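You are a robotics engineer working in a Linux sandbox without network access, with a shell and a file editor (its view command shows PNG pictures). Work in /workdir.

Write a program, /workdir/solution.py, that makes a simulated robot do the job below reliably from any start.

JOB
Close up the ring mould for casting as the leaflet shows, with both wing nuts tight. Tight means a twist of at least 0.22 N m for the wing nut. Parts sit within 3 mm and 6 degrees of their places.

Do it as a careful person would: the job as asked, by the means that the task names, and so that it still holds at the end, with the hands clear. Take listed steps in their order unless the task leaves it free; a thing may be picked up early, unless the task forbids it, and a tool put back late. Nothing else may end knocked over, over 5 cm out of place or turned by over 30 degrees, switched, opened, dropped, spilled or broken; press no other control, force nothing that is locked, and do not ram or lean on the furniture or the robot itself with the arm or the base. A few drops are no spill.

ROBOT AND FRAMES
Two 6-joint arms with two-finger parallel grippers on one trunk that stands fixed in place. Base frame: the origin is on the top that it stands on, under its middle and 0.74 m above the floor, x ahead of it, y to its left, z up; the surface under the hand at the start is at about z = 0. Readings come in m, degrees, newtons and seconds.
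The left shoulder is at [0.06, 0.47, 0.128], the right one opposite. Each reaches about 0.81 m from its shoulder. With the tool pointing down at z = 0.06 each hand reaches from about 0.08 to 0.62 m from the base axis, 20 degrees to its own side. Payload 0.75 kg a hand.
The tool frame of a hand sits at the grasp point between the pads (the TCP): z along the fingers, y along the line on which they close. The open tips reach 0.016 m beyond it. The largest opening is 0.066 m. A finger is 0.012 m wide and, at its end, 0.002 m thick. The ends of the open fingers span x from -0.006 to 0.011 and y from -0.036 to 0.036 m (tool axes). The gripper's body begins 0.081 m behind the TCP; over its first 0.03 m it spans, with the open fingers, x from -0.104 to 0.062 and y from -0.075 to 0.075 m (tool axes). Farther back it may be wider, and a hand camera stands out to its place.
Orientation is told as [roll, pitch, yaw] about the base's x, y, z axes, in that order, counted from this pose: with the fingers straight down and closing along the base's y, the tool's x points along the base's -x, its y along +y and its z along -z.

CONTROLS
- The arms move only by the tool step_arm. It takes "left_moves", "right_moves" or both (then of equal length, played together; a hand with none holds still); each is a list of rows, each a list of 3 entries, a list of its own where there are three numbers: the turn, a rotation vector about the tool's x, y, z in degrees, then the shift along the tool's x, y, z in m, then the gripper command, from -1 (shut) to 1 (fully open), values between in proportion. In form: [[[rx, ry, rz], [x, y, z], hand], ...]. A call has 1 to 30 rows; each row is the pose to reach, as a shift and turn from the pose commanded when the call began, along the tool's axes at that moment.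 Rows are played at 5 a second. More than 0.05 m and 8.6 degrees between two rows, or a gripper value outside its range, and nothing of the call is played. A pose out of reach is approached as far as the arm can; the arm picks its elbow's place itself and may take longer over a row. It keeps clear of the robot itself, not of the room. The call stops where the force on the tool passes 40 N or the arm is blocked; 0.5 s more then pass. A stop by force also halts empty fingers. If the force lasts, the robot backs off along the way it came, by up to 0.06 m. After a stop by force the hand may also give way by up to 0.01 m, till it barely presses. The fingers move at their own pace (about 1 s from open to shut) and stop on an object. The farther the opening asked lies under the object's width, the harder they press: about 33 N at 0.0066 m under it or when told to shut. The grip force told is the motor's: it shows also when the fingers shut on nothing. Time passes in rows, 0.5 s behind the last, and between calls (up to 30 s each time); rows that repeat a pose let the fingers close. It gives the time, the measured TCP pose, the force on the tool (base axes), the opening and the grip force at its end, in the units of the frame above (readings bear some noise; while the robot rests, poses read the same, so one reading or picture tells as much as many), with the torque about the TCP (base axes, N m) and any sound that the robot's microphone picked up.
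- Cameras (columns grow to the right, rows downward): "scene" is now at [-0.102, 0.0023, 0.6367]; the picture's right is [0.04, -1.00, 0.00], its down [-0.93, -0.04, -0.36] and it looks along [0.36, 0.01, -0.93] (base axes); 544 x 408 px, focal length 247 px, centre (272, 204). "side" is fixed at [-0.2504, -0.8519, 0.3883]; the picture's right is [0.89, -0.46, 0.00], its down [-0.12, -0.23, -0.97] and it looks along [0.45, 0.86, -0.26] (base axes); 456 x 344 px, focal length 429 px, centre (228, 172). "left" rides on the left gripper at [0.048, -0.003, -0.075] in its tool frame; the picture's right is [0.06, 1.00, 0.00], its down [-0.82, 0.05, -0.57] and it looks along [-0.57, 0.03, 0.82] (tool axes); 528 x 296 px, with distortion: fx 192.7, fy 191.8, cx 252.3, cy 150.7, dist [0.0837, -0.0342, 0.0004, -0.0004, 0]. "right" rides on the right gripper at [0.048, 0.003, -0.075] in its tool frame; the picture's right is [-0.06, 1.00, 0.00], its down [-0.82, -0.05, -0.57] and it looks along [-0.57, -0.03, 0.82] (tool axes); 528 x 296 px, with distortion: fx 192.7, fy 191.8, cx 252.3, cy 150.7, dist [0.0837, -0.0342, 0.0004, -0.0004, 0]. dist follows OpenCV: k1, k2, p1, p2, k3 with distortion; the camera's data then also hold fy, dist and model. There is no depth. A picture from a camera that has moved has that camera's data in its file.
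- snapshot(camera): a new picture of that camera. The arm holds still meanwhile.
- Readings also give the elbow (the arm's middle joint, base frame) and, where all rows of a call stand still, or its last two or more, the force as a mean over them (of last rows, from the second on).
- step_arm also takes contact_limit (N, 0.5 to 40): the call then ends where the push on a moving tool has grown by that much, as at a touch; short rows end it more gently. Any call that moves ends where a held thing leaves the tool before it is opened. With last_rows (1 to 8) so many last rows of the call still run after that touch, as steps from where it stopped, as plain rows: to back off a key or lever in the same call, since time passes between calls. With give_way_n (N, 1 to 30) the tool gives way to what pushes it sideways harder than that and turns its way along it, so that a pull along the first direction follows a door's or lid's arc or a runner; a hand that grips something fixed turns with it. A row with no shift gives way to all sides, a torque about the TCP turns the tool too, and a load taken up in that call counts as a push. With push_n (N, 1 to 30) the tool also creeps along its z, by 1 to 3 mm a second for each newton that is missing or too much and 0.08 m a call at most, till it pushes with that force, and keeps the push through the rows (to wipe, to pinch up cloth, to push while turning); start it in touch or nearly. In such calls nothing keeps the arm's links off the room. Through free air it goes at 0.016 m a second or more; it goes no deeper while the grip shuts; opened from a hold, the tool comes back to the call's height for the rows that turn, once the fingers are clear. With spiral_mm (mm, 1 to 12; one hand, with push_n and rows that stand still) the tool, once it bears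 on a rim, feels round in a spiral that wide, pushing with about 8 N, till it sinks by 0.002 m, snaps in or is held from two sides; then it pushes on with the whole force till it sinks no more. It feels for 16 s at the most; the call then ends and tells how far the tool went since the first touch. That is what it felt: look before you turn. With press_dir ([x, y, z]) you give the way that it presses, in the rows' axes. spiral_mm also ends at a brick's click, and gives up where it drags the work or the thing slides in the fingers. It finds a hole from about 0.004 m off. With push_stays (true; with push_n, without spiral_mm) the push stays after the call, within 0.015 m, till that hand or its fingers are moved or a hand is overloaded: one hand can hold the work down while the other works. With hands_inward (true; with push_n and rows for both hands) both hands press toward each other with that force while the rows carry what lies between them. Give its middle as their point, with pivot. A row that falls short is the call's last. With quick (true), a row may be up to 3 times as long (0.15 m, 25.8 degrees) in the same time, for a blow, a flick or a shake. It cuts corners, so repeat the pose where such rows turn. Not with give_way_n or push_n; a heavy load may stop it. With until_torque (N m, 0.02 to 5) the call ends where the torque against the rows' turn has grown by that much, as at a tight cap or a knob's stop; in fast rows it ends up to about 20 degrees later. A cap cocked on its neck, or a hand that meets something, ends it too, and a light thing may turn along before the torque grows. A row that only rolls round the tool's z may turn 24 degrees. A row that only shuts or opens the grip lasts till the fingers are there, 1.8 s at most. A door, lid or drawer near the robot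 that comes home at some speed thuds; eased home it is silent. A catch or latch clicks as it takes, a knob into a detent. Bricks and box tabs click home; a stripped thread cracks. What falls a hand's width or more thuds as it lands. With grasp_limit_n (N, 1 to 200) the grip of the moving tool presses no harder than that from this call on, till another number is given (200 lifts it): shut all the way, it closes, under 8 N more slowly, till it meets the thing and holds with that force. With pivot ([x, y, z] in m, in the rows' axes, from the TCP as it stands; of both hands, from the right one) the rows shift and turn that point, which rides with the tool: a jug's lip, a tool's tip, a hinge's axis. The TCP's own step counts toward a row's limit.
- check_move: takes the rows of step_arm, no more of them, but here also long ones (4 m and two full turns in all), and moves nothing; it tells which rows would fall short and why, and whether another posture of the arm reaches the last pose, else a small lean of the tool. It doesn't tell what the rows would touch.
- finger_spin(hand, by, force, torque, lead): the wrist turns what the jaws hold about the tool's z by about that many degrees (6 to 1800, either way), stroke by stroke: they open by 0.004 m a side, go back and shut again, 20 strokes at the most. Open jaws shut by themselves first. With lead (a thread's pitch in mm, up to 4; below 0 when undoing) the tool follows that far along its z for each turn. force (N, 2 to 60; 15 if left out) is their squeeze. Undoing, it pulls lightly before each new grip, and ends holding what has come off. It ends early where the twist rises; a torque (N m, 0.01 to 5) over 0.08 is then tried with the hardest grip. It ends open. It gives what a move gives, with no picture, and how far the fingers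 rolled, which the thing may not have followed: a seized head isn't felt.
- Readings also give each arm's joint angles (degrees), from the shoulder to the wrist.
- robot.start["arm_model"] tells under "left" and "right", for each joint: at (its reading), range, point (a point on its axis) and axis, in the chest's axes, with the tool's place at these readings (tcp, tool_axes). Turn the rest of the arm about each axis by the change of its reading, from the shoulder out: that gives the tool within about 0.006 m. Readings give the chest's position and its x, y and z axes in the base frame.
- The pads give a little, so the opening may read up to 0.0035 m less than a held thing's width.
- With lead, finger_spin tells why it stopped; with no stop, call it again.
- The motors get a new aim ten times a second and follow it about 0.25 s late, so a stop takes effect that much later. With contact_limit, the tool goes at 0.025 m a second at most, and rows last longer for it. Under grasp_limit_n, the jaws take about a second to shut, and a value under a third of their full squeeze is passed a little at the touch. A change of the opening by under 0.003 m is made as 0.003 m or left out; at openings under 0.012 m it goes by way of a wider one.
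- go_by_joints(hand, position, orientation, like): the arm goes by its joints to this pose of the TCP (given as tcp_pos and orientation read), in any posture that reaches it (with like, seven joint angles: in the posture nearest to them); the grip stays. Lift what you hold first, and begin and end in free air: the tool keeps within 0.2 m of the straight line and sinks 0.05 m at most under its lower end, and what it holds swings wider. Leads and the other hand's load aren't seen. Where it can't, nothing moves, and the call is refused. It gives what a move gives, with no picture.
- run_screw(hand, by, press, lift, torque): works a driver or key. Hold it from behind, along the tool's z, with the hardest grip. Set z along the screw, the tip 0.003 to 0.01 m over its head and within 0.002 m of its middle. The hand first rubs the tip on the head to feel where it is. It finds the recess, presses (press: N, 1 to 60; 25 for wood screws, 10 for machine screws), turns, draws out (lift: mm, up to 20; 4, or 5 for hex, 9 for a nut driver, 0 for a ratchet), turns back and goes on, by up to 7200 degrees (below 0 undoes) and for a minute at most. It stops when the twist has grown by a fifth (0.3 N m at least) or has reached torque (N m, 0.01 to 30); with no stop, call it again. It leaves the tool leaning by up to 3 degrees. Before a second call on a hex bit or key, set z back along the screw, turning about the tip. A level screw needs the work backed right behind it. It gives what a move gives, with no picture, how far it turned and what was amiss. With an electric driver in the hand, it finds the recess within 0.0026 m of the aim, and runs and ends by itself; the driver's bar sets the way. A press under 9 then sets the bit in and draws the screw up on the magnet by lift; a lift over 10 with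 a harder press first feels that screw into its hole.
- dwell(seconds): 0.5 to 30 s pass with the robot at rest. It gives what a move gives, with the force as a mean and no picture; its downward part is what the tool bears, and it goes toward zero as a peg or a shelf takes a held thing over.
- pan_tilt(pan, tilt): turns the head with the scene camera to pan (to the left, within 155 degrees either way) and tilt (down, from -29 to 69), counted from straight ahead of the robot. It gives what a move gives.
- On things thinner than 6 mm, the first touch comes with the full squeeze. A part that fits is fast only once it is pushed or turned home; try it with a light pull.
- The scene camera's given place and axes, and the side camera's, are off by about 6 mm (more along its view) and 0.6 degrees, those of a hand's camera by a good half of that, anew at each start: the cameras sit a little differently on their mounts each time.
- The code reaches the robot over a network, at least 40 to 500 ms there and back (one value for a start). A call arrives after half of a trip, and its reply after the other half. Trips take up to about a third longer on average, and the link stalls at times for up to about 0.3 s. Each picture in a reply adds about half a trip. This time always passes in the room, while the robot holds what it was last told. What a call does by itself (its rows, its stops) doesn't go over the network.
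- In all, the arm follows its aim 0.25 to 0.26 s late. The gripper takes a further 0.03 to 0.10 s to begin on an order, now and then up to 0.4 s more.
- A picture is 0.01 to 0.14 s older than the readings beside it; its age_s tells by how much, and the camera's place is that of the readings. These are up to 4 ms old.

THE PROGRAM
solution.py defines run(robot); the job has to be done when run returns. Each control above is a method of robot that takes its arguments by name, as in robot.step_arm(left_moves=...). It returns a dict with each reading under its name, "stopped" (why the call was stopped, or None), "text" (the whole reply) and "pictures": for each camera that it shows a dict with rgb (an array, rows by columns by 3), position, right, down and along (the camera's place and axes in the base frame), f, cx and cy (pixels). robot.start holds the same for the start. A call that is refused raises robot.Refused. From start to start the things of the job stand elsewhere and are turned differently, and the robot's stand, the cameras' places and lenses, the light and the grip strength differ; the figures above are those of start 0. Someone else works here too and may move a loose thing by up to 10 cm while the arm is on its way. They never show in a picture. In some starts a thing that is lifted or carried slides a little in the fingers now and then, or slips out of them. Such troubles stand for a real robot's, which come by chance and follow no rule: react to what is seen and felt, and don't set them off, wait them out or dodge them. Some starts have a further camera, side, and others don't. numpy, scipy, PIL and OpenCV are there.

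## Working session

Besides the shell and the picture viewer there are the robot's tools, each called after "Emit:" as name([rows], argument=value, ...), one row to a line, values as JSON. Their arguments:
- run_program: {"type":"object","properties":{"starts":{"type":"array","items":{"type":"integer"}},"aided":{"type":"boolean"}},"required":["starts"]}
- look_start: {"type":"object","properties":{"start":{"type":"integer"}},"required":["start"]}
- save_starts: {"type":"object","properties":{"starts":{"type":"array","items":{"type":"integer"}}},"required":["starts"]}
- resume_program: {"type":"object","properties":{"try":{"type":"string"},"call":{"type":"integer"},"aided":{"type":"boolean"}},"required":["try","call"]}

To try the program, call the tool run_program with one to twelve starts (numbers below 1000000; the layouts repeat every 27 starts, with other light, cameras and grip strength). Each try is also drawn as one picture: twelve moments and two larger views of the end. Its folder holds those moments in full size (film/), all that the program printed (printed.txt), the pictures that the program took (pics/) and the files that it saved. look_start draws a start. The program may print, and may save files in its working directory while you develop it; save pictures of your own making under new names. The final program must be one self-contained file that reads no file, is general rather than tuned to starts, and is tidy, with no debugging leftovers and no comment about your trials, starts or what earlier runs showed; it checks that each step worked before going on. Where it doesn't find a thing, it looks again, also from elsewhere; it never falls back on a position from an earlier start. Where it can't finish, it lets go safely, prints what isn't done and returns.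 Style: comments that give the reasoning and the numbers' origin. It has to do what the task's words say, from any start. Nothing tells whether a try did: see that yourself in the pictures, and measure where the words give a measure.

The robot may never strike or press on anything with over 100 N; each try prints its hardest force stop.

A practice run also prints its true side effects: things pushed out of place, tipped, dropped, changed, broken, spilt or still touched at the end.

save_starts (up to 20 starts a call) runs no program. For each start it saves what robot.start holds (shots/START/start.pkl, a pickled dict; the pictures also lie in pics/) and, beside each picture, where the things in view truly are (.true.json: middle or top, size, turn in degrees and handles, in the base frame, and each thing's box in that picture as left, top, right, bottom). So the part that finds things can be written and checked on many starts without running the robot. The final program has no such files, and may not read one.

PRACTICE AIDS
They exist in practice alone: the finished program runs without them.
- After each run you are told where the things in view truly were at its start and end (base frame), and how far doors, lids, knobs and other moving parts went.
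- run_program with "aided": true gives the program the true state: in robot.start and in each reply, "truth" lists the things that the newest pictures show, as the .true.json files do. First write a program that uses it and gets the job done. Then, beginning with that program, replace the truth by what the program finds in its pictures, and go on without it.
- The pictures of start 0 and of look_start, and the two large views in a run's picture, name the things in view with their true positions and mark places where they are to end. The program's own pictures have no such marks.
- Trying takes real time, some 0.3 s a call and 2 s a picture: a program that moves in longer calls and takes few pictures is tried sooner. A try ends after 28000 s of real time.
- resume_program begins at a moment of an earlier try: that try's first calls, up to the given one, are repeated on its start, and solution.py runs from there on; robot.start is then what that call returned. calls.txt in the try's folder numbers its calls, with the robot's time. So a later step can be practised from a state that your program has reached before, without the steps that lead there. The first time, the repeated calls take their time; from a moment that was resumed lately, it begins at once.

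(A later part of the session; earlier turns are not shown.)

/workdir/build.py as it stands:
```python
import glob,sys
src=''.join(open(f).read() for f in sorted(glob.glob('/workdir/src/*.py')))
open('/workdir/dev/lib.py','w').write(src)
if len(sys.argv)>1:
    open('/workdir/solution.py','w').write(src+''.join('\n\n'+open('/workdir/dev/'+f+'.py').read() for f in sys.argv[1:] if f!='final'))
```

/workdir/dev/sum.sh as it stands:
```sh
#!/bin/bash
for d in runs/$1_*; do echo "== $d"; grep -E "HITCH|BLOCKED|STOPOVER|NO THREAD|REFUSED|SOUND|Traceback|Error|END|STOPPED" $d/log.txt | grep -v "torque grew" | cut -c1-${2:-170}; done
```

View /workdir/v/a.png

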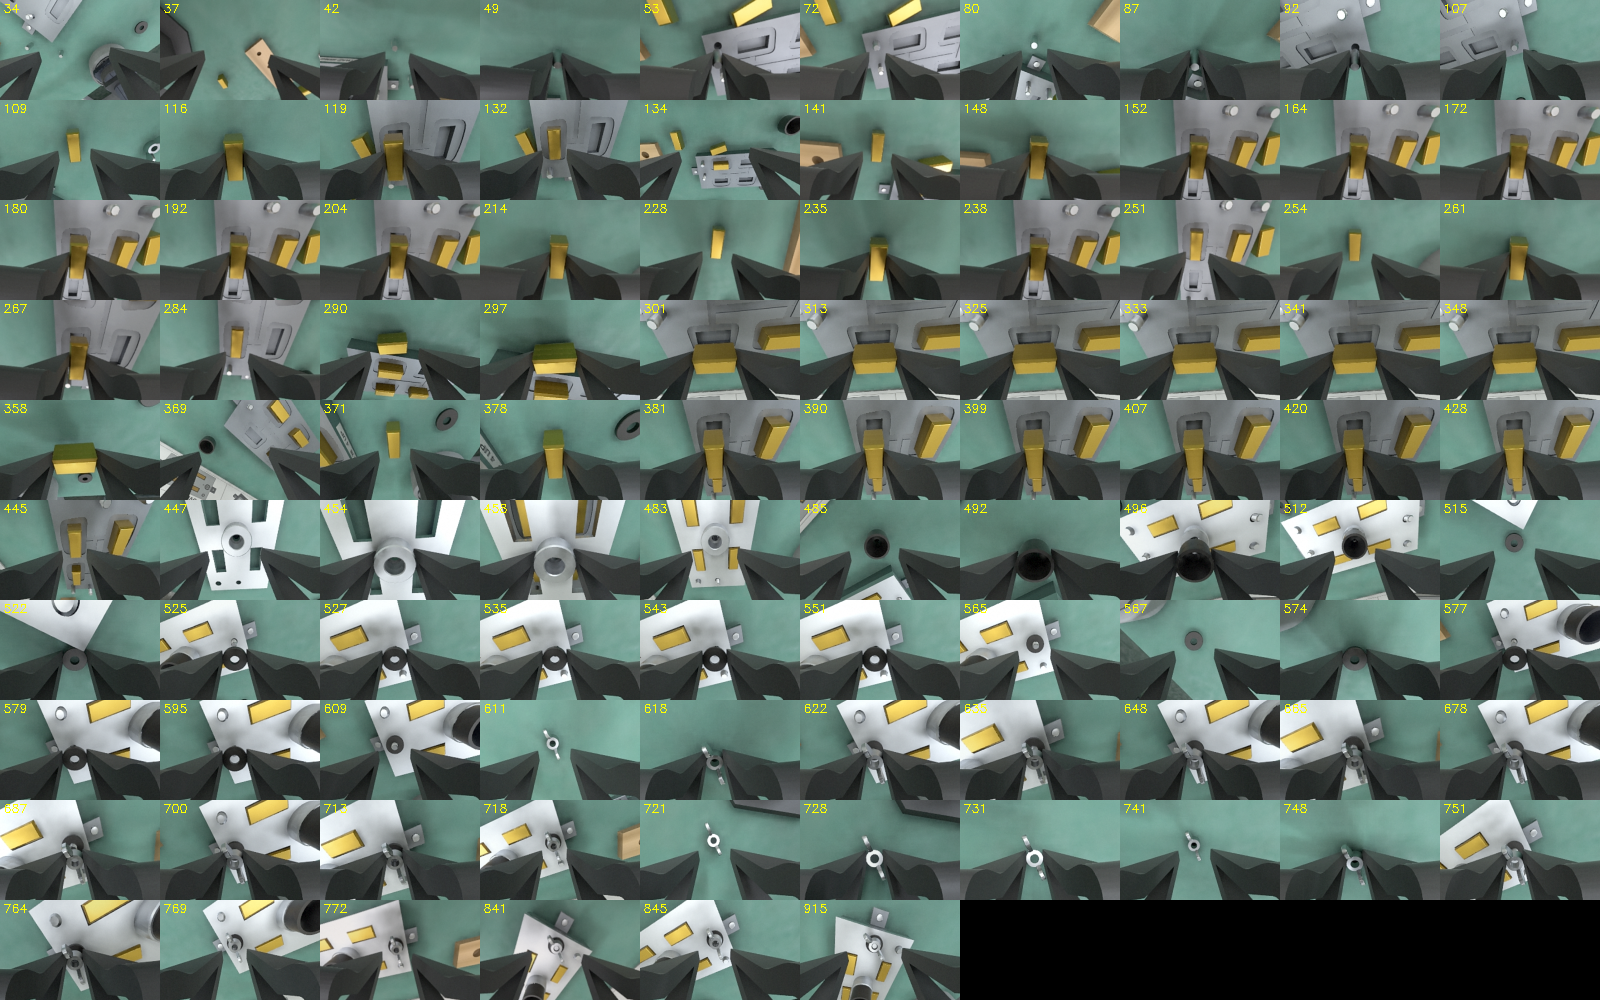

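View /workdir/v/b.png

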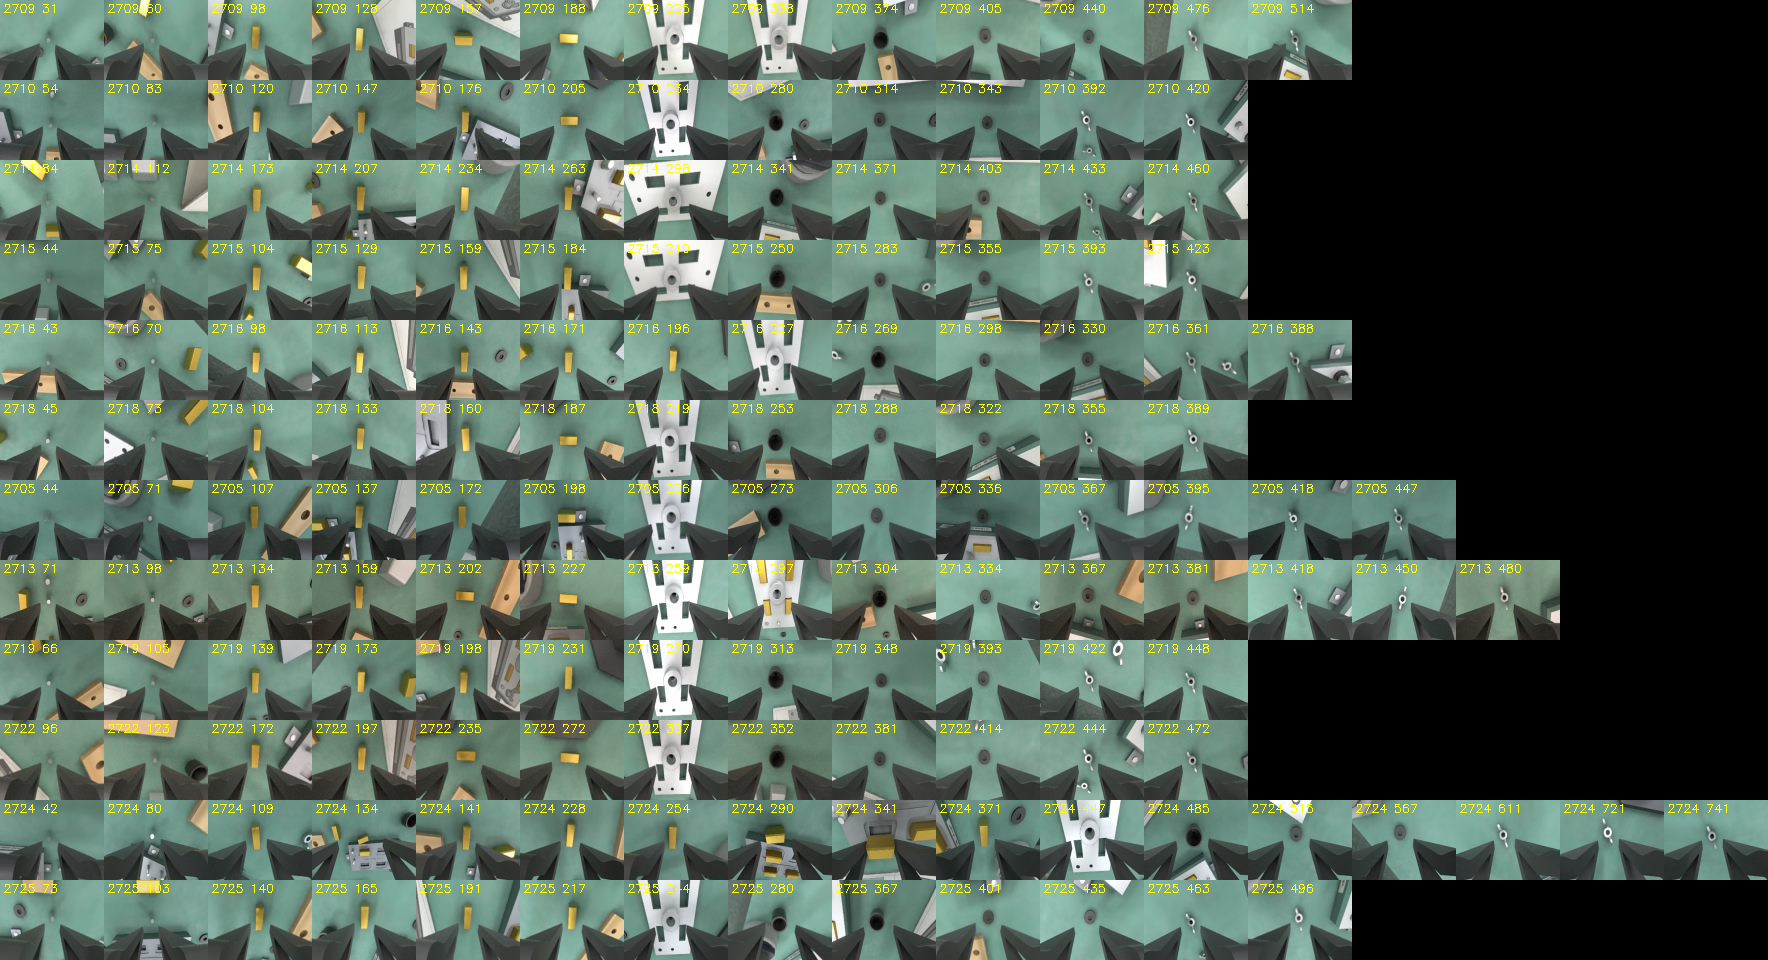

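```bash
cd /workdir; mkdir -p keep; cp solution.py keep/final_v1.py; cp -r src src_bak_044; cmp solution.py runs/044_start2724/solution.py && echo same; python3 build.py rec hooks m1
```

```text
same
```

Emit:
run_program(starts=[2724,2709,2725], aided=true)

```text
start 2724: the program ran to its end; ended at 1559 s after 803 calls; force stops 0; side effects: none; picture: runs/045_start2724/film.png
truly, at the start (base frame, m): dowel pin middle [0.177, 0.089, 0.016], turned 7.0 degrees; dowel pin middle [0.112, 0.056, 0.016], turned -37.0 degrees; slot core middle [0.286, 0.08, 0.015], turned -180.0 degrees; slot core middle [0.262, -0.011, 0.015], turned -74.0 degrees; slot core middle [0.124, 0.278, 0.015], turned 72.0 degrees; slot core middle [0.211, -0.258, 0.015], turned -44.0 degrees; upper mould half middle [0.383, -0.424, 0.017], turned -42.0 degrees; pouring bush middle [0.301, -0.15, 0.02], turned -110.0 degrees; thick washer middle [0.014, -0.098, 0.003], turned -176.0 degrees; thick washer middle [0.12, -0.149, 0.003], turned -148.0 degrees; wing nut middle [0.12, -0.325, 0.011], turned 126.0 degrees; wing nut middle [0.233, -0.326, 0.011], turned 80.0 degrees; mould leaflet middle [0.466, -0.039, 0.133], turned -88.0 degrees; dowel holder middle [0.256, 0.22, 0.008], turned -90.0 degrees; raw d-ring middle [0.303, -0.725, 0.027], turned -90.0 degrees; aluminium ingot middle [0.501, 0.295, 0.016], turned 3.0 degrees
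truly, at the end (base frame, m): dowel pin middle [0.159, -0.129, 0.028], turned -99.0 degrees; dowel pin middle [0.233, 0.029, 0.028], turned -35.0 degrees; slot core middle [0.168, -0.085, 0.027], turned -90.0 degrees; slot core middle [0.224, -0.085, 0.027], turned 90.0 degrees; slot core middle [0.168, -0.015, 0.027], turned 90.0 degrees; slot core middle [0.224, -0.015, 0.027], turned -90.0 degrees; upper mould half middle [0.197, -0.051, 0.041], turned -90.0 degrees; pouring bush middle [0.196, -0.051, 0.064], turned -140.0 degrees; thick washer middle [0.196, -0.129, 0.038], turned 7.0 degrees; thick washer middle [0.196, 0.029, 0.038], turned -177.0 degrees; wing nut middle [0.196, -0.129, 0.052], turned -37.0 degrees; wing nut middle [0.196, 0.029, 0.052], turned -21.0 degrees; raw rectangle ring middle [0.26, -0.725, 0.025], turned -90.0 degrees; raw d-ring middle [0.303, -0.725, 0.027], turned -90.0 degrees; raw slider middle [0.217, -0.725, 0.026], turned -90.0 degrees; aluminium ingot middle [0.496, 0.37, 0.016], turned -2.0 degrees
The mould is closed and both wing nuts are tight.

start 2709: the program ran to its end; ended at 881 s after 552 calls; force stops 0; side effects: none; picture: runs/045_start2709/film.png
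truly, at the start (base frame, m): dowel pin middle [0.049, 0.141, 0.016], turned -43.0 degrees; dowel pin middle [0.195, 0.259, 0.016], turned 125.0 degrees; slot core middle [0.344, 0.189, 0.015], turned -122.0 degrees; slot core middle [0.169, 0.213, 0.015], turned -154.0 degrees; slot core middle [0.41, 0.278, 0.015], turned -152.0 degrees; slot core middle [0.353, 0.103, 0.015], turned 110.0 degrees; upper mould half middle [0.23, -0.233, 0.017], turned -126.0 degrees; pouring bush middle [0.262, 0.188, 0.02], turned 22.0 degrees; thick washer middle [0.049, 0.095, 0.003], turned -72.0 degrees; thick washer middle [0.341, -0.011, 0.003], turned 49.0 degrees; wing nut middle [0.112, -0.007, 0.011], turned -133.0 degrees; wing nut middle [-0.002, -0.138, 0.011], turned 137.0 degrees; mould leaflet middle [0.493, 0.011, 0.133], turned -87.0 degrees; dowel holder middle [0.256, 0.32, 0.008], turned -90.0 degrees; aluminium ingot middle [0.501, 0.395, 0.016], turned 3.0 degrees; aluminium ingot middle [0.496, 0.47, 0.016], turned -2.0 degrees
truly, at the end (base frame, m): dowel pin middle [0.233, 0.129, 0.028], turned 33.0 degrees; dowel pin middle [0.159, -0.029, 0.028], turned -78.0 degrees; slot core middle [0.224, 0.085, 0.027], turned -90.0 degrees; slot core middle [0.224, 0.015, 0.027], turned -90.0 degrees; slot core middle [0.168, 0.015, 0.027], turned 90.0 degrees; slot core middle [0.168, 0.085, 0.027], turned -90.0 degrees; upper mould half middle [0.196, 0.051, 0.041], turned -90.0 degrees; pouring bush middle [0.196, 0.051, 0.064], turned -37.0 degrees; thick washer middle [0.196, 0.13, 0.038], turned -88.0 degrees; thick washer middle [0.196, -0.03, 0.038], turned -131.0 degrees; wing nut middle [0.196, 0.129, 0.052], turned 12.0 degrees; wing nut middle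 [0.196, -0.029, 0.052], turned 158.0 degrees; raw rectangle ring middle [0.26, -0.625, 0.025], turned -90.0 degrees; raw d-ring middle [0.303, -0.625, 0.027], turned -90.0 degrees; raw slider middle [0.217, -0.625, 0.026], turned -90.0 degrees; dowel holder middle [0.256, 0.32, 0.008], turned -90.0 degrees
The mould is closed and both wing nuts are tight.

start 2725: the program ran to its end; ended at 924 s after 552 calls; force stops 0; side effects: none; picture: runs/045_start2725/film.png
truly, at the start (base frame, m): dowel pin middle [0.283, 0.153, 0.016], turned 59.0 degrees; dowel pin middle [0.289, -0.005, 0.016], turned -126.0 degrees; slot core middle [0.079, 0.142, 0.015], turned -77.0 degrees; slot core middle [0.334, 0.0, 0.015], turned 87.0 degrees; slot core middle [0.152, 0.315, 0.015], turned -68.0 degrees; slot core middle [0.146, 0.226, 0.015], turned 100.0 degrees; upper mould half middle [0.209, -0.283, 0.017], turned -23.0 degrees; pouring bush middle [0.008, 0.087, 0.02], turned 141.0 degrees; thick washer middle [0.212, 0.153, 0.003], turned -101.0 degrees; thick washer middle [0.229, -0.146, 0.003], turned -2.0 degrees; wing nut middle [0.075, -0.088, 0.011], turned -74.0 degrees; wing nut middle [0.049, -0.177, 0.011], turned 76.0 degrees; mould leaflet middle [0.513, -0.109, 0.133], turned -90.0 degrees; dowel holder middle [0.256, 0.27, 0.008], turned -90.0 degrees; aluminium ingot middle [0.501, 0.345, 0.016], turned 3.0 degrees; aluminium ingot middle [0.496, 0.42, 0.016], turned -2.0 degrees
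truly, at the end (base frame, m): dowel pin middle [0.233, 0.079, 0.028], turned 163.0 degrees; dowel pin middle [0.159, -0.079, 0.028], turned 71.0 degrees; slot core middle [0.224, 0.035, 0.027], turned -90.0 degrees; slot core middle [0.168, 0.035, 0.027], turned -90.0 degrees; slot core middle [0.224, -0.035, 0.027], turned -90.0 degrees; slot core middle [0.168, -0.035, 0.027], turned 90.0 degrees; upper mould half middle [0.196, -0.001, 0.041], turned -90.0 degrees; pouring bush middle [0.196, -0.001, 0.064], turned 30.0 degrees; thick washer middle [0.196, 0.078, 0.038], turned -161.0 degrees; thick washer middle [0.196, -0.08, 0.038], turned 72.0 degrees; wing nut middle [0.196, 0.079, 0.052], turned -177.0 degrees; wing nut middle [0.196, -0.079, 0.052], turned -30.0 degrees; raw rectangle ring middle [0.26, -0.675, 0.025], turned -90.0 degrees; raw d-ring middle [0.303, -0.675, 0.027], turned -90.0 degrees; raw slider middle [0.217, -0.675, 0.026], turned -90.0 degrees; dowel holder middle [0.256, 0.27, 0.008], turned -90.0 degrees
The mould is closed and both wing nuts are tight.
```

```bash
cd /workdir; cp keep/final_v1.py solution.py; dev/sum.sh 045 150 | grep -v BLOCKED; grep -v -E "take_in|CHECKPOINT|surveyed|  turn |tilt \[" runs/045_start2724/log.txt | cut -c1-150 | head -150
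```

```text
== runs/045_start2709
END t 881.1 calls 552 real 1234 cpu 51 MB 268
== runs/045_start2724
HITCH in find_again : the washer isn't where it was t 539.7 call 322
HITCH in fit : the wing nut doesn't show in its seat t 672.5 call 412
PLAN wing nut right -13.1 lean 33 cost 3.2 open 30 nut(122,-327)0.80 -> [  80. -160.    0.] STOPOVER 50.5s call 414
  NO THREAD [ 5.64 -0.93  5.56] [-0.7  0.2 -2.6] 0.0154 88.97245411273425
  NO THREAD [ 5.36 -1.5   6.26] [ 1.4  0.8 -3. ] 0.0154 88.66138601122867
  NO THREAD [ 4.85 -0.38  6.09] [ 1.   1.  -3.2] 0.0154 88.73675396024838
PLAN wing nut right -16.1 lean 90 cost 9.0 open 53 nutL(248,-192)0.84 -> [  69.5 -160.     8. ] STOPOVER 40.5s call 539
HITCH in pick : the fingers missed the wing nut t 1018.4 call 550
PLAN wing nut right -18.2 lean 55 cost 6.7 open 53 nutL(215,-247)0.51 -> [  80. -160.    0.] STOPOVER 45.7s call 606
END t 1558.6 calls 803 real 2056 cpu 218 MB 323
== runs/045_start2725
STOPPED step_arm stopped in row 3 (left hand): the held thing left the tool; the commanded pose is now the measured one
HITCH in check_hold : the slot core slipped out of the fingers t 327.6 call 183
END t 923.6 calls 552 real 1312 cpu 58 MB 319
overview True (array([194.67, -47.42,  23.98]), np.float64(0.26883000951473535)) ['ingo(490,373)1.13', 'ingo(495,299)1.10', 'hold(252,222)1.06', 'leaf
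  sight right [ -3.31  -1.5    4.19  -6.16 -19.78 -15.8 ] sh 0.99 mk 0.30
  sight right [ 0.15 -0.11  0.22 -3.52  0.64  0.91] sh 0.97 mk 0.22
  sight right [-0.11  0.21 -0.02  2.35  2.21 -0.76] sh 0.97 mk 0.26
  sight right [ 0.03  0.12 -0.12  1.5  -1.    0.09] sh 1.00 mk 0.35
  sight left [-0.88 -1.09 -2.22 -5.06 -4.25  4.99] sh 0.99 mk 0.37
  sight left [-0.11 -0.25  0.14 -0.03 -2.43 -0.63] sh 0.99 mk 0.31
  sight left [-0.12  0.27  0.06  0.52 -0.1   0.2 ] sh 0.99 mk 0.25
  sight left [ 0.08 -0.08  0.03 -0.09 -0.37  0.18] sh 0.95 mk 0.41
PLAN dowel pin left -5.6 lean 0 cost 0.0 open 24 pin(111,58)0.83 -> [231.3   31.75  11.98] 1.7s call 39
  again [ 0.03 -0.02  0.01  0.32  0.43 -0.26] sh 0.72 mk -0.00 from plan [ 0.03 -0.02  0.01 -0.5  -0.53 -0.26] T[-0.1  0.5  0.2] tilt 0 yaw -37.0
  reached [ 0.16  0.05 -0.07  0.17 -0.06 -0.54] [0.9 0.7 1.8]
  noted [-0.25  0.    0.  ] T[0.2 1.4 0.2] tilt 0 yaw -37.0
  picked 0.0086 33.7 hold [ 0.16 -0.05 -0.07  0.4  -0.05 -0.84]
  sight left [ 0.06  0.05  0.09  0.43 -0.4  -0.01] sh 1.00 mk 0.20
  hold [0. 0. 0. 0. 0. 0.] 0.0086 T[0.3 0.7 0.8] tilt 0 yaw -36.0
  lined 3 [-0.19  0.08  1.14]
  lowered [ 0.06 -0.32 -0.65] [ 0.6 -0.7  9.2]
  sight left [ 0.06  0.06  0.07  0.25  0.1  -0.19] sh 1.00 mk 0.19
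  seat [-0.15  0.21  0.    0.44 -0.06  0.38] sh 0.61 mk 0.03 T[ 0.  0. -0.] tilt 0 yaw -36.0 t 148.9
PLAN dowel pin right -6.5 lean 0 cost 0.0 open 24 pin(175,92)0.91 -> [ 158.04 -126.59   11.98] 0.8s call 67
  again [-0.01  0.04  0.01 -0.26  2.38 -0.32] sh 0.50 mk 0.05 from plan [-0.01  0.04  0.01 -0.26  2.38 -0.32] T[ 0.5 -2.4  0.3] tilt 0 yaw 7.0
  reached [ 0.17 -0.21 -0.03  0.19  0.28  0.26] [-0.2 -5.6 -0.1]
  noted [ 0.58 -2.17  0.  ] T[0.1 0.8 0.3] tilt 1 yaw 7.0
  picked 0.0086 32.6 hold [ 0.15 -0.01 -0.03 -2.51 -0.05 -1.05]
  sight right [-0.18  0.06  0.02  1.53  1.1  -0.5 ] sh 1.00 mk 0.17
  hold [0. 0. 0. 0. 0. 0.] 0.0086 T[ 1.9  0.1 -0.5] tilt 0 yaw -98.0
  lined 3 [ 0.32 -0.02  1.51]
  lowered [-1.73 -0.19  0.39] [-1.3 -1.   5.9]
  sight right [-0.09 -0.    0.02  0.84  0.67 -0.23] sh 0.99 mk 0.16
  seat [-0.26  0.27  0.01  0.48  0.47 -0.93] sh 1.00 mk 0.31 T[-0.  0.  0.] tilt 0 yaw -98.0 t 199.4
PLAN slot core right -5.5 lean 0 cost 0.0 open 30 core(211,-256)0.86 -> [222.51 -12.29  11.98] 0.1s call 100
  again [ 0.11  0.07  0.77 -0.24  0.25 -0.47] sh 0.86 mk 0.39 from plan [ 0.11  0.07 -0.39 -0.77 -0.8  -0.47] T[0.2 1.2 0.9] tilt 0 yaw -44.0
  reached [-0.13  0.06 -0.03 -0.45 -0.23 -0.42] [-0.3  0.7  3. ]
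  noted [-1.45  1.38  0.  ] T[3.3 0.4 0.9] tilt 0 yaw -44.0
  picked 0.0154 33.6 hold [ 0.14  0.04  0.06 -1.53 -0.04 -0.81]
  sight right [ 0.07 -0.07  0.07  0.09 -0.97 -0.39] sh 1.00 mk 0.12
  hold [0. 0. 0. 0. 0. 0.] 0.0154 T[ 0.7 -0.8  1.1] tilt 0 yaw -90.0
  lined 7 [-0.41  0.27  0.72]
  lowered [-0.66  0.69 -1.16] [-0.9 -2.3  4.6]
  sight right [ 0.05 -0.04  0.03  0.11 -0.64 -0.29] sh 0.98 mk 0.12
  seat [ 0.38  0.19 -0.82  0.02 -0.66 -0.35] sh 0.77 mk 0.25 T[-0.   0.   0.5] tilt 0 yaw -90.0 t 238.6
PLAN slot core left -5.5 lean 0 cost 0.0 open 30 core(122,280)0.92 -> [166.51 -12.55  11.98] 0.1s call 133
  again [-0.02 -0.07  1.2  -0.16 -0.04 -0.02] sh 0.86 mk 0.44 from plan [-0.02 -0.07 -0.34 -1.29 -1.02 -0.02] T[0.8 0.9 0.5] tilt 0 yaw 72.0
  reached [ 0.02 -0.04 -0.42 -1.01 -0.89 -0.68] [0.5 0.  2.7]
  noted [-0.15 -0.48 -0.  ] T[0.8 1.1 0.5] tilt 0 yaw 72.0
  picked 0.0154 32.9 hold [-0.07 -0.03 -0.42  0.7   0.02 -0.78]
  sight left [ 0.08  0.02  0.05 -0.12 -0.21  0.02] sh 1.00 mk 0.16
  hold [0. 0. 0. 0. 0. 0.] 0.0154 T[-0.6  1.2  1.1] tilt 0 yaw 89.0
  lined 3 [0.07 0.13 2.08]
  lowered [-0.2  -0.6  -1.03] [ 0.2 -0.4  5.3]
  sight left [ 0.05 -0.07 -0.02  0.12  0.25  0.09] sh 1.00 mk 0.18
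  seat [-0.02 -0.28  0.23  0.08  0.07 -0.93] sh 0.88 mk 0.40 T[-0.   0.   0.5] tilt 0 yaw 90.0 t 288.6
PLAN slot core left -5.8 lean 0 cost 0.0 open 30 core(287,83)0.90 -> [166.84 -82.55  11.98] 0.2s call 160
  again [-0.02  0.11  1.76 -0.35 -0.08 -0.51] sh 0.82 mk 0.35 from plan [-0.02  0.11  2.08 -2.7  -0.12 -0.51] T[-0.2 -0.1  1. ] tilt 0 yaw -180.0
  reached [-0.14 -0.01 -0.07  0.08 -0.67  0.7 ] [ 0.1 -1.2  1.5]
  noted [-0.25 -0.    0.  ] T[0.  0.6 1. ] tilt 0 yaw -180.0
  picked 0.0154 33.1 hold [ 0.14  0.1  -0.17  0.04 -0.04  0.3 ]
  sight left [ 0.04  0.04  0.   -0.    0.32 -0.18] sh 0.98 mk 0.20
  hold [0. 0. 0. 0. 0. 0.] 0.0154 T[-0.3  1.4  0.4] tilt 1 yaw -90.0
  lined 3 [ 0.11 -0.35  3.9 ]
  lowered [ 0.09 -0.82 -0.31] [ 0.6 -5.1  7.2]
  sight left [ 0.02  0.03 -0.02 -0.13  0.08 -0.21] sh 1.00 mk 0.19
  seat [-0.14  0.05  1.67  0.26  0.16 -0.51] sh 0.72 mk 0.39 T[-0.   0.   0.5] tilt 0 yaw -90.0 t 324.7
PLAN slot core right -14.2 lean 15 cost 2.5 open 52 core(262,-7)0.97 -> [222.84 -82.29  11.98] 1.3s call 186
  again [-0.02  0.11 -1.11 -1.36  0.82 -0.57] sh 1.00 mk 0.48 from plan [-0.02  0.11 -1.11 -1.36  0.82 -0.57] T[-0.5 -1.5  1. ] tilt 0 yaw -74.0
  reached [-0.12 -0.22 -0.1   0.89 -0.34 -0.7 ] [-1.4 -5.2  0.1]
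  noted [-3.13 -0.89 -0.  ] T[ 2.6 -0.4  1. ] tilt 0 yaw -74.0
  picked 0.0372 32.7 hold [-0.05  0.03 -0.14 -3.74  0.    0.33]
  sight right [-0.13 -0.02  0.25 -1.54 -0.01 -0.39] sh 0.93 mk 0.09
  hold [0. 0. 0. 0. 0. 0.] 0.0372 T[-0.6  0.2 -0.2] tilt 0 yaw 90.0
  lined 7 [-0.15  0.09  2.66]
  lowered [0.51 0.15 0.1 ] [-1.6 -1.1  5.7]
  sight right [-0.07 -0.09  0.06 -0.47 -0.08 -0.37] sh 0.96 mk 0.10
  seat [-0.2  -0.61  0.06 -0.28  0.22 -0.42] sh 0.92 mk 0.51 T[0.  0.  0.5] tilt 0 yaw 90.0 t 383.4
  DROPPED HALF None 1 2s
PLAN upper half right -5.1 lean 0 cost 0.0 open 50 half(381,-415)1.03 -> [194.67 -47.42  23.98] 2.1s call 223
  again [-0.14  0.27 -0.31  0.51 -5.79  0.51] sh 0.92 mk 0.36 from plan [-0.14  0.27 -0.29  0.46 -5.86  0.51] T[ 1.4 -0.1 -0.5] tilt 0 yaw -42.0
  reached [ 0.03  0.01  0.24  0.46 -0.31  0.12] [ 0.8 -0.2  2.3]
  noted [-1.13  0.99  0.  ] T[ 2.7 -0.9 -0.5] tilt 0 yaw -42.0
  picked 0.0358 32.5 hold [-0.02 -0.08  0.23 -1.86  0.01 -0.38]
  sight right [0. 0. 0. 0. 0. 0.] sh 0.00 mk -1.00
  hold [0. 0. 0. 0. 0. 0.] 0.0358 T[ 0.9 -1.   0.2] tilt 1 yaw -90.0
  lined 3 [0.13 0.16 2.59]
  lowered [-0.27  0.08  0.94] [-0.2 -0.6  2.4]
  sight right [ 0.32  0.11 -0.08  0.97 -1.29 -0.56] sh 0.87 mk 0.26
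  seat [ 0.36 -0.07 -0.16  0.81 -1.14 -0.55] sh 0.90 mk 0.28 T[ 1. -1. -0.] tilt 0 yaw -90.0 t 438.1
PLAN pouring bush right -5.1 lean 0 cost 0.0 open 46 bush(303,-147)0.98 -> [194.67 -47.42  43.98] 0.2s call 261
  again [ 0.08 -0.23 -0.    0.86  0.01  0.09] sh 0.97 mk 0.32 from plan [ 0.08 -0.23 -0.   -3.39  0.05  0.09] T[ 1.1  0.  -0.1] tilt 0 yaw -110.0
  reached [ 0.07 -0.03  0.27 -0.56 -0.11  0.55] [0.7 0.  2. ]
  noted [1.3  0.74 0.  ] T[ 0.4 -1.  -0.1] tilt 0 yaw -110.0
  picked 0.0312 33.0 hold [-0.25 -0.05 -0.22 -2.31  0.12 -1.19]
  sight right [-0.2  -0.19  0.01  0.08 -0.42 -0.39] sh 0.81 mk 0.19
  hold [0. 0. 0. 0. 0. 0.] 0.0312 T[-0.4 -0.3 -0.3] tilt 1 yaw -140.0
  lined 3 [-0.2  -0.01  1.79]
  lowered [ 0.65 -0.3   0.01] [-1.3 -4.3  4.2]
  sight right [-0.04 -0.19 -0.02  0.25 -0.44 -0.44] sh 0.88 mk 0.29
  seat [-0.09 -0.63 -0.18 -0.5   0.06 -0.03] sh 0.92 mk 0.44 T[ 0. -1. -0.] tilt 0 yaw -140.0 t 480.6
PLAN washer right -9.2 lean 0 cost 0.0 open 38 wash(120,-147)1.01 -> [194.3   31.58  36.98] 5.4s call 289
  again [-0.01  0.03  0.    0.14 -0.16  0.15] sh 0.80 mk 0.28 from plan [-0.01  0.03  0.   -0.05  0.84  0.15] T[-1.2 -0.9  0.3] tilt 0 yaw -148.0
  reached [-0.23  0.25  0.05 -0.99 -0.75  1.27] [-1.5 -1.3 10.2]
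  noted [-0.65 -0.37  0.  ] T[ 0.1 -0.8  0.3] tilt 0 yaw -148.0
  picked 0.0228 33.0 hold [ 0.26 -0.06 -0.06 -0.43 -0.01  1.12]
  sight right [-0.2   0.14 -0.01  1.65  0.13  0.52] sh 0.79 mk 0.23
  stud [-0.    0.    0.    0.25  0.2  -0.  ] sh 0.44 mk -0.14 [0. 0.]
  sight right [-0.04  0.2   0.02  1.36  0.28  0.23] sh 0.88 mk 0.17
  hold [0. 0. 0. 0. 0. 0.] 0.0228 T[ 0.  -0.7 -0.1] tilt 0 yaw -178.0
  lined 3 [-0.63 -0.43  1.18]
  lowered [ 0.44  0.56 -0.61] [0.  0.1 1.6]
  sight right [-0.15  0.02 -0.03  0.59  0.19  0.24] sh 0.85 mk 0.19
  seat [-0.09  0.14  0.    0.95  1.4  -0.81] sh 0.92 mk 0.56 T[ 0.   0.  -0.5] tilt 0 yaw -177.0 t 525.8
PLAN washer right -11.5 lean 0 cost 0.0 open 38 wash(11,-97)0.88 -> [ 195.04 -126.42   36.98] 1.7s call 318
HITCH in find_again : the washer isn't where it was t 539.7 call 322
PLAN washer right -8.9 lean 0 cost 0.0 open 38 wash(16,-186)0.76 -> [ 195.04 -126.42   36.98] 1.5s call 326
  again [ 0.   -0.04 -0.    0.43 -0.11 -0.2 ] sh 0.81 mk 0.33 from plan [ 0.   -0.04 -0.    1.4   1.39 -0.2 ] T[0.1 0.3 0.7] tilt 0 yaw -175.0
  reached [0.   0.11 0.15 0.38 1.07 1.69] [-0.1 -0.1  8.6]
  noted [1.25 0.   0.  ] T[-1.2  0.6  0.7] tilt 0 yaw -175.0
  picked 0.0228 33.0 hold [-0.1  -0.11  0.04 -0.82  0.01  1.58]
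  sight right [-0.28 -0.05 -0.06  0.65 -0.38 -0.75] sh 0.71 mk 0.18
  stud [ 0.   -0.    0.   -1.47 -0.54  0.  ] sh 0.23 mk -0.00 [0. 0.]
  sight right [ 0.08 -0.13  0.13  0.43 -0.05 -0.18] sh 0.78 mk 0.13
  hold [0. 0. 0. 0. 0. 0.] 0.0228 T[ 2.6 -0.1  0.4] tilt 1 yaw 5.0
  lined 3 [-0.24  0.47  3.51]
  BLOCKED [ 0.41  1.36 10.87] [-0.5 -2.5 10.2]
  sight right [ 0.1  -0.17  0.08  0.3  -0.17 -0.23] sh 0.86 mk 0.13
  lined 3 [ 0.28 -0.22  1.84]
  BLOCKED [ 0.69  0.77 10.79] [ 0.2 -1.7 11.8]
  sight right [ 0.03 -0.01 -0.04  1.11  0.04 -0.14] sh 0.78 mk 0.16
  lined 3 [ 0.39 -0.29  2.78]
  BLOCKED [ 0.74  0.79 10.73] [ 0.5 -2.3 11. ]
  sight right [ 0.04  0.02  0.02  1.14 -0.19 -0.13] sh 0.79 mk 0.17
  lined 3 [-0.7  -0.31  2.01]
  lowered [-1.05  0.34 -0.46] [-2.5 -1.8  7.4]
  sight right [-0.17 -0.13  0.1   0.24 -0.26 -0.84] sh 0.85 mk 0.17
  seat [-0.09  0.12  0.    1.04  0.91 -0.99] sh 1.00 mk 0.59 T[ 0.   0.  -0.5] tilt 0 yaw 7.0 t 627.7
PLAN wing nut right -5.4 lean 0 cost 0.0 open 30 nut(229,-322)0.71 -> [ 195.04 -126.42   47.98] 0.1s call 381
  again [ 0.01 -0.01 -0.32  0.05 -0.15 -0.07] sh 0.86 mk 0.50 from plan [ 0.01 -0.01  0.08  1.99 -1.04 -0.07] T[1.5 0.2 0.5] tilt 0 yaw 80.0
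  reached [-0.05  0.05  0.04 -0.67  0.38  0.74] [ 0.5 -0.2  2.9]
  noted [0.8  1.27 0.  ] T[ 1.3 -1.4  0.5] tilt 0 yaw 80.0
  picked 0.0154 32.6 hold [-0.   -0.27  0.04 -1.94 -0.   -0.19]
  sight right [ 0.04  0.1  -0.    0.55 -0.59 -0.29] sh 0.99 mk 0.34
  hold [0. 0. 0. 0. 0. 0.] 0.0154 T[ 2.4 -0.6  0.3] tilt 1 yaw 177.0
  lined 3 [-0.3  -0.7   1.66]
  lowered [ 0.1  -0.23 -0.14] [-1.3 -2.5 12.3]
  hold [0. 0. 0. 0. 0. 0.] 0.0154 T[0.3 0.5 0.8] tilt 0 yaw -3.0
  thread [ 3.19 -2.06  0.02] [0.2 0.9 7.4] 0.0154 90.05358808747827
  sight right [-0.15 -0.03  0.08 -0.89 -0.41 -0.61] sh 0.98 mk 0.24
  seat [ 0.02 -0.08  1.76 -0.1  -0.15  0.2 ] sh 0.21 mk -0.19 T[ 54.  -64.  -50.5] tilt 90 yaw -29.0 t 663.1
  sight right [-0.3   0.02 -0.05  0.13 -0.62 -0.34] sh 0.79 mk 0.24
  seat [-0.1  -0.14 -2.74 -0.98  0.43 -0.71] sh 0.12 mk -0.13 T[ 54.  -64.  -50.5] tilt 90 yaw -29.0 t 665.4
```

```bash
cd /workdir; grep -v -E "take_in|CHECKPOINT|surveyed|tilt \[" runs/045_start2724/log.txt | cut -c1-150 | sed -n 151,260p | grep -v "  turn [0-9]* j6"; grep -h -E "  thread|NO THREAD" runs/03[7-9]_*/log.txt runs/04[125]_*/log.txt | awk '{gsub(/[\[\]]/," "); if($1=="NO"){x=$3;y=$4;z=$5;t="NO"}else{x=$2;y=$3;z=$4;t="ok"}; printf "%s %.1f/%.1f\n",t,sqrt(x*x+y*y),z}' | sort -k1,1 -k2n | tr '\n' ' '
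```

```text
  sight right [ 0.03 -0.02  0.02  0.65  0.19  0.12] sh 0.76 mk 0.46
  seat [ 0.02 -0.   -4.23  0.24 -0.09 -0.41] sh 0.14 mk -0.13 T[ 54.  -64.  -50.5] tilt 90 yaw -29.0 t 672.5
HITCH in fit : the wing nut doesn't show in its seat t 672.5 call 412
PLAN wing nut right -13.1 lean 33 cost 3.2 open 30 nut(122,-327)0.80 -> [  80. -160.    0.] STOPOVER 50.5s call 414
  again [-0.   -0.03 -0.31 -0.41  0.76  0.14] sh 0.90 mk 0.50 from plan [-0.   -0.03  0.14 -1.66  3.45  0.14] T[-0.4  0.9  0.3] tilt 0 yaw 126.0
  reached [-0.05 -0.   -0.03  0.16  2.25  1.82] [-2.2  5.2 14.3]
  noted [-0.47  1.95 -0.  ] T[ 1.1 -1.3  0.3] tilt 0 yaw 126.0
  picked 0.0154 32.9 hold [-0.12  0.26  0.07 -1.21  0.01  1.23]
  hold [0. 0. 0. 0. 0. 0.] 0.0154 T[ 2.7 -1.   0.5] tilt 0 yaw -150.0
  lined 3 [-0.06 -0.04  1.96]
  lowered [-0.31  0.24 -0.02] [-3.4 -2.6 10.7]
  set down
PLAN wing nut right -5.4 lean 0 cost 0.0 open 30 nut(80,-160)1.00 -> [ 195.04 -126.42   47.98] 0.0s call 435
  again [ 0.    0.01 -0.16 -0.22  0.13 -0.04] sh 0.90 mk 0.39 from plan [ 0.    0.01  0.23  2.88  0.14 -0.04] T[-0.7 -1.1  0.5] tilt 0 yaw -150.0
  reached [ 0.15  0.07  0.02  0.15 -0.08 -0.36] [-0.1  0.7  1.6]
  noted [-2.73 -0.36 -0.  ] T[ 2.8 -0.6  0.5] tilt 0 yaw -150.0
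  picked 0.0154 32.8 hold [ 0.15  0.04 -0.28 -3.07 -0.01 -0.7 ]
  sight right [ 0.05  0.04 -0.01  0.56 -0.62  0.17] sh 0.99 mk 0.32
  hold [0. 0. 0. 0. 0. 0.] 0.0154 T[ 2.7 -0.5  0.3] tilt 0 yaw 178.0
  lined 11 [0.28 0.4  2.01]
  lowered [ 0.15 -0.04  0.12] [ 0.1  0.6 13. ]
  hold [0. 0. 0. 0. 0. 0.] 0.0154 T[ 0.4  0.  -0.1] tilt 1 yaw -2.0
  NO THREAD [ 5.64 -0.93  5.56] [-0.7  0.2 -2.6] 0.0154 88.97245411273425
  sight right [ 0.09  0.11 -0.02  0.53 -0.43 -0.15] sh 0.94 mk 0.32
  lined 3 [-0.03 -0.7   1.2 ]
  lowered [ 0.32 -0.31  0.12] [-1.2 -2.7 13.3]
  hold [0. 0. 0. 0. 0. 0.] 0.0154 T[ 0.6 -0.4  0.2] tilt 1 yaw -2.0
  NO THREAD [ 5.36 -1.5   6.26] [ 1.4  0.8 -3. ] 0.0154 88.66138601122867
  sight right [ 0.1   0.    0.    0.48 -0.18 -0.02] sh 1.00 mk 0.32
  lined 7 [-0.52  0.56  0.97]
  lowered [-0.32 -0.16 -0.04] [-1.4 -1.7  7.8]
  hold [0. 0. 0. 0. 0. 0.] 0.0154 T[0.8 0.3 0.4] tilt 0 yaw -2.0
  NO THREAD [ 4.85 -0.38  6.09] [ 1.   1.  -3.2] 0.0154 88.73675396024838
  sight right [ 0.08  0.03 -0.01  0.5  -0.26 -0.17] sh 0.95 mk 0.33
  lined 3 [-0.59  0.03  2.03]
  lowered [-0.48  0.39 -0.38] [-0.3 -0.6  8.2]
  hold [0. 0. 0. 0. 0. 0.] 0.0154 T[ 1.4 -0.2  0.3] tilt 0 yaw -1.0
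  thread [-0.16  0.26 -0.84] [1.5 1.3 1.7] 0.0154 89.1634064505515
  sight right [-0.22  0.05  0.02 -0.55 -0.19 -0.57] sh 0.91 mk 0.24
  seat [-0.28 -0.32  0.63 -1.6   1.02 -1.08] sh 0.72 mk 0.18 T[ 0.   0.  -0.5] tilt 0 yaw -1.0 t 970.0
PLAN wing nut right -16.1 lean 90 cost 9.0 open 53 nutL(248,-192)0.84 -> [  69.5 -160.     8. ] STOPOVER 40.5s call 539
  again [-0.01 -0.    4.97 -8.64  1.96  0.02] sh 0.35 mk -0.07 from plan [-0.02 -0.01 -2.87 -0.13  0.95 -0.13] T[0.9 0.9 0.1] tilt 90 yaw -29.0
  reached [-0.2   0.02  0.01 -0.55 -0.79  0.27] [-0.3 -1.7  6.6]
HITCH in pick : the fingers missed the wing nut t 1018.4 call 550
STRAYS ['nutL(215,-247)0.51T[ 1.6 -0.3 -1. ] tilt 121 yaw -175.0'] 22s
PLAN wing nut right -18.2 lean 55 cost 6.7 open 53 nutL(215,-247)0.51 -> [  80. -160.    0.] STOPOVER 45.7s call 606
  again [ 0.03  0.    1.95 -0.52  0.34 -0.09] sh 0.40 mk 0.06 from plan [ 0.03  0.    8.04 -2.04  1.07 -0.08] T[ 2.2 -1.5 -0.9] tilt 121 yaw -175.0
  reached [ 0.03 -0.22  0.22  0.86 -1.    1.15] [ -5.9 -14.2  17.9]
  noted [ 0.03 -0.25 -0.  ] T[2.8 0.4 0.1] tilt 110 yaw -178.0
  picked 0.0391 32.4 hold [ 0.36 -0.29 -0.03 -0.73 -0.04  0.98]
  hold [0. 0. 0. 0. 0. 0.] 0.0391 T[ 2.4 -2.2 -1.8] tilt 20 yaw -66.0
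  lined 3 [ 0.01 -0.07  4.27]
  lowered [0.41 0.88 4.3 ] [-4.5 -5.3 15.5]
  set down
PLAN wing nut right -5.4 lean 0 cost 0.0 open 30 nut(80,-160)1.00 -> [194.3   31.58  47.98] 0.1s call 626
  again [ 0.   -0.04 10.9  -3.51 -1.71 -0.17] sh 0.66 mk 0.12 from plan [ 0.   -0.04 10.9  -3.51 -1.71 -0.17] T[ 0.7 -0.3  0.7] tilt 0 yaw -64.0
  reached [-0.08  0.01  0.02 -0.46 -0.01  0.67] [0.2 0.9 2.1]
  noted [0.1  0.49 0.  ] T[ 2.2 -1.9  0.7] tilt 0 yaw -73.0
  picked 0.0158 32.7 hold [-0.    0.11 -0.09 -0.39  0.    0.19]
  sight right [ 0.01  0.05 -0.07  0.21 -0.18 -0.05] sh 1.00 mk 0.15
  hold [-0.   -0.   -0.    0.   -0.   -7.25] 0.0158 T[ 2.3 -1.3  8.2] tilt 1 yaw 10.0
  lined 3 [0.29 0.04 2.68]
  lowered [-0.44 -0.19 -3.69] [ 0.  -3.8  0.1]
  hold [0. 0. 0. 0. 0. 0.] 0.0158 T[ 1.3 -0.3  8.3] tilt 0 yaw -170.0
  thread [-0.03  0.31 -5.32] [-0.9 -3.7  0.3] 0.0156 90.35212352289194
  sight right [-0.02 -0.01 -0.16 -0.66  0.19  0.24] sh 0.94 mk 0.36
  seat [-0.01 -0.18  8.76 -1.28  1.09 -1.15] sh 0.71 mk 0.11 T[ 0.   0.  -0.5] tilt 0 yaw -167.0 t 1264.7
  sight right [-0.05  0.12 -0.01  0.63 -0.23 -0.13] sh 0.98 mk 0.37
  seat [-0.17  0.06 -1.1   0.33  0.35 -0.06] sh 0.72 mk 0.21 T[ 0.   0.  -0.5] tilt 0 yaw -1.0 t 1273.0
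  reached [-0.04  0.06  0.02 -0.14 -0.15 -0.01] [0.  1.  2.7]
STOPPED step_arm stopped in row 3 (right hand): the torque grew by the amount asked; the commanded pose is now the measured one
  sight right [ 0.3   0.01  0.05  0.26 -0.6   0.18] sh 0.83 mk 0.36
  seat [ 0.05 -0.06  7.45 -0.16 -0.16 -0.36] sh 0.71 mk 0.30 T[ 0.  0. -0.] tilt 0 yaw -37.0 t 1407.1
TIGHT 1407.1
  sight left [ 0.16  0.16  0.02  0.35 -0.84 -0.63] sh 0.99 mk 0.44
  seat [ 0.   -0.03  9.82 -0.16 -0.14 -1.04] sh 0.81 mk 0.19 T[ 0.   0.  -0.5] tilt 0 yaw -167.0 t 1418.8
  reached [ 0.05 -0.05 -0.12  0.07  0.99 -0.27] [0.  0.3 1.5]
STOPPED step_arm stopped in row 5 (left hand): the torque grew by the amount asked; the commanded pose is now the measured one
NO 4.9/6.1 NO 5.6/6.3 NO 5.7/5.6 ok 0.2/-0.7 ok 0.3/-0.8 ok 0.3/-5.3 ok 0.4/-0.1 ok 0.4/-0.1 ok 0.5/-0.2 ok 0.5/-0.5 ok 0.5/-0.8 ok 0.6/0.6 ok 0.7/-0.2 ok 0.7/-0.6 ok 0.7/-0.8 ok 0.7/0.9 ok 0.8/-0.7 ok 0.8/-1.2 ok 0.9/-0.7 ok 0.9/-1.0 ok 0.9/-1.1 ok 0.9/0.1 ok 0.9/0.4 ok 1.0/-0.2 ok 1.0/-0.5 ok 1.0/-1.0 ok 1.0/-1.1 ok 1.0/-1.9 ok 1.1/-0.3 ok 1.1/-2.4 ok 1.1/0.0 ok 1.1/0.0 ok 1.1/0.1 ok 1.1/0.3 ok 1.1/0.7 ok 1.2/-0.3 ok 1.2/-3.0 ok 1.3/0.3 ok 1.3/0.4 ok 1.3/0.5 ok 1.4/-1.6 ok 1.4/0.1 ok 1.4/0.4 ok 1.4/1.1 ok 1.5/-0.9 ok 1.6/-0.8 ok 1.6/0.3 ok 1.7/-0.4 ok 1.8/-0.2 ok 1.8/1.1 ok 1.9/-0.1 ok 1.9/-4.7 ok 2.0/-3.0 ok 2.0/0.6 ok 2.1/0.4 ok 2.1/2.2 ok 2.2/0.1 ok 2.2/1.2 ok 2.3/-0.3 ok 2.4/1.2 ok 2.4/1.3 ok 2.5/-0.0 ok 2.6/-0.1 ok 3.8/0.0 
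```

```bash
cd /workdir && cmp solution.py keep/final_v1.py && echo same && wc solution.py && ls && python3 -c "import ast;ast.parse(open('solution.py').read());print('ok')"
```

```text
same
  2136  14287 110664 solution.py
build.py
dev
keep
lay.py
mont.py
pics
runs
shots
solution.py
src
src_bak_034
src_bak_037
src_bak_044
start0
v
ok
```

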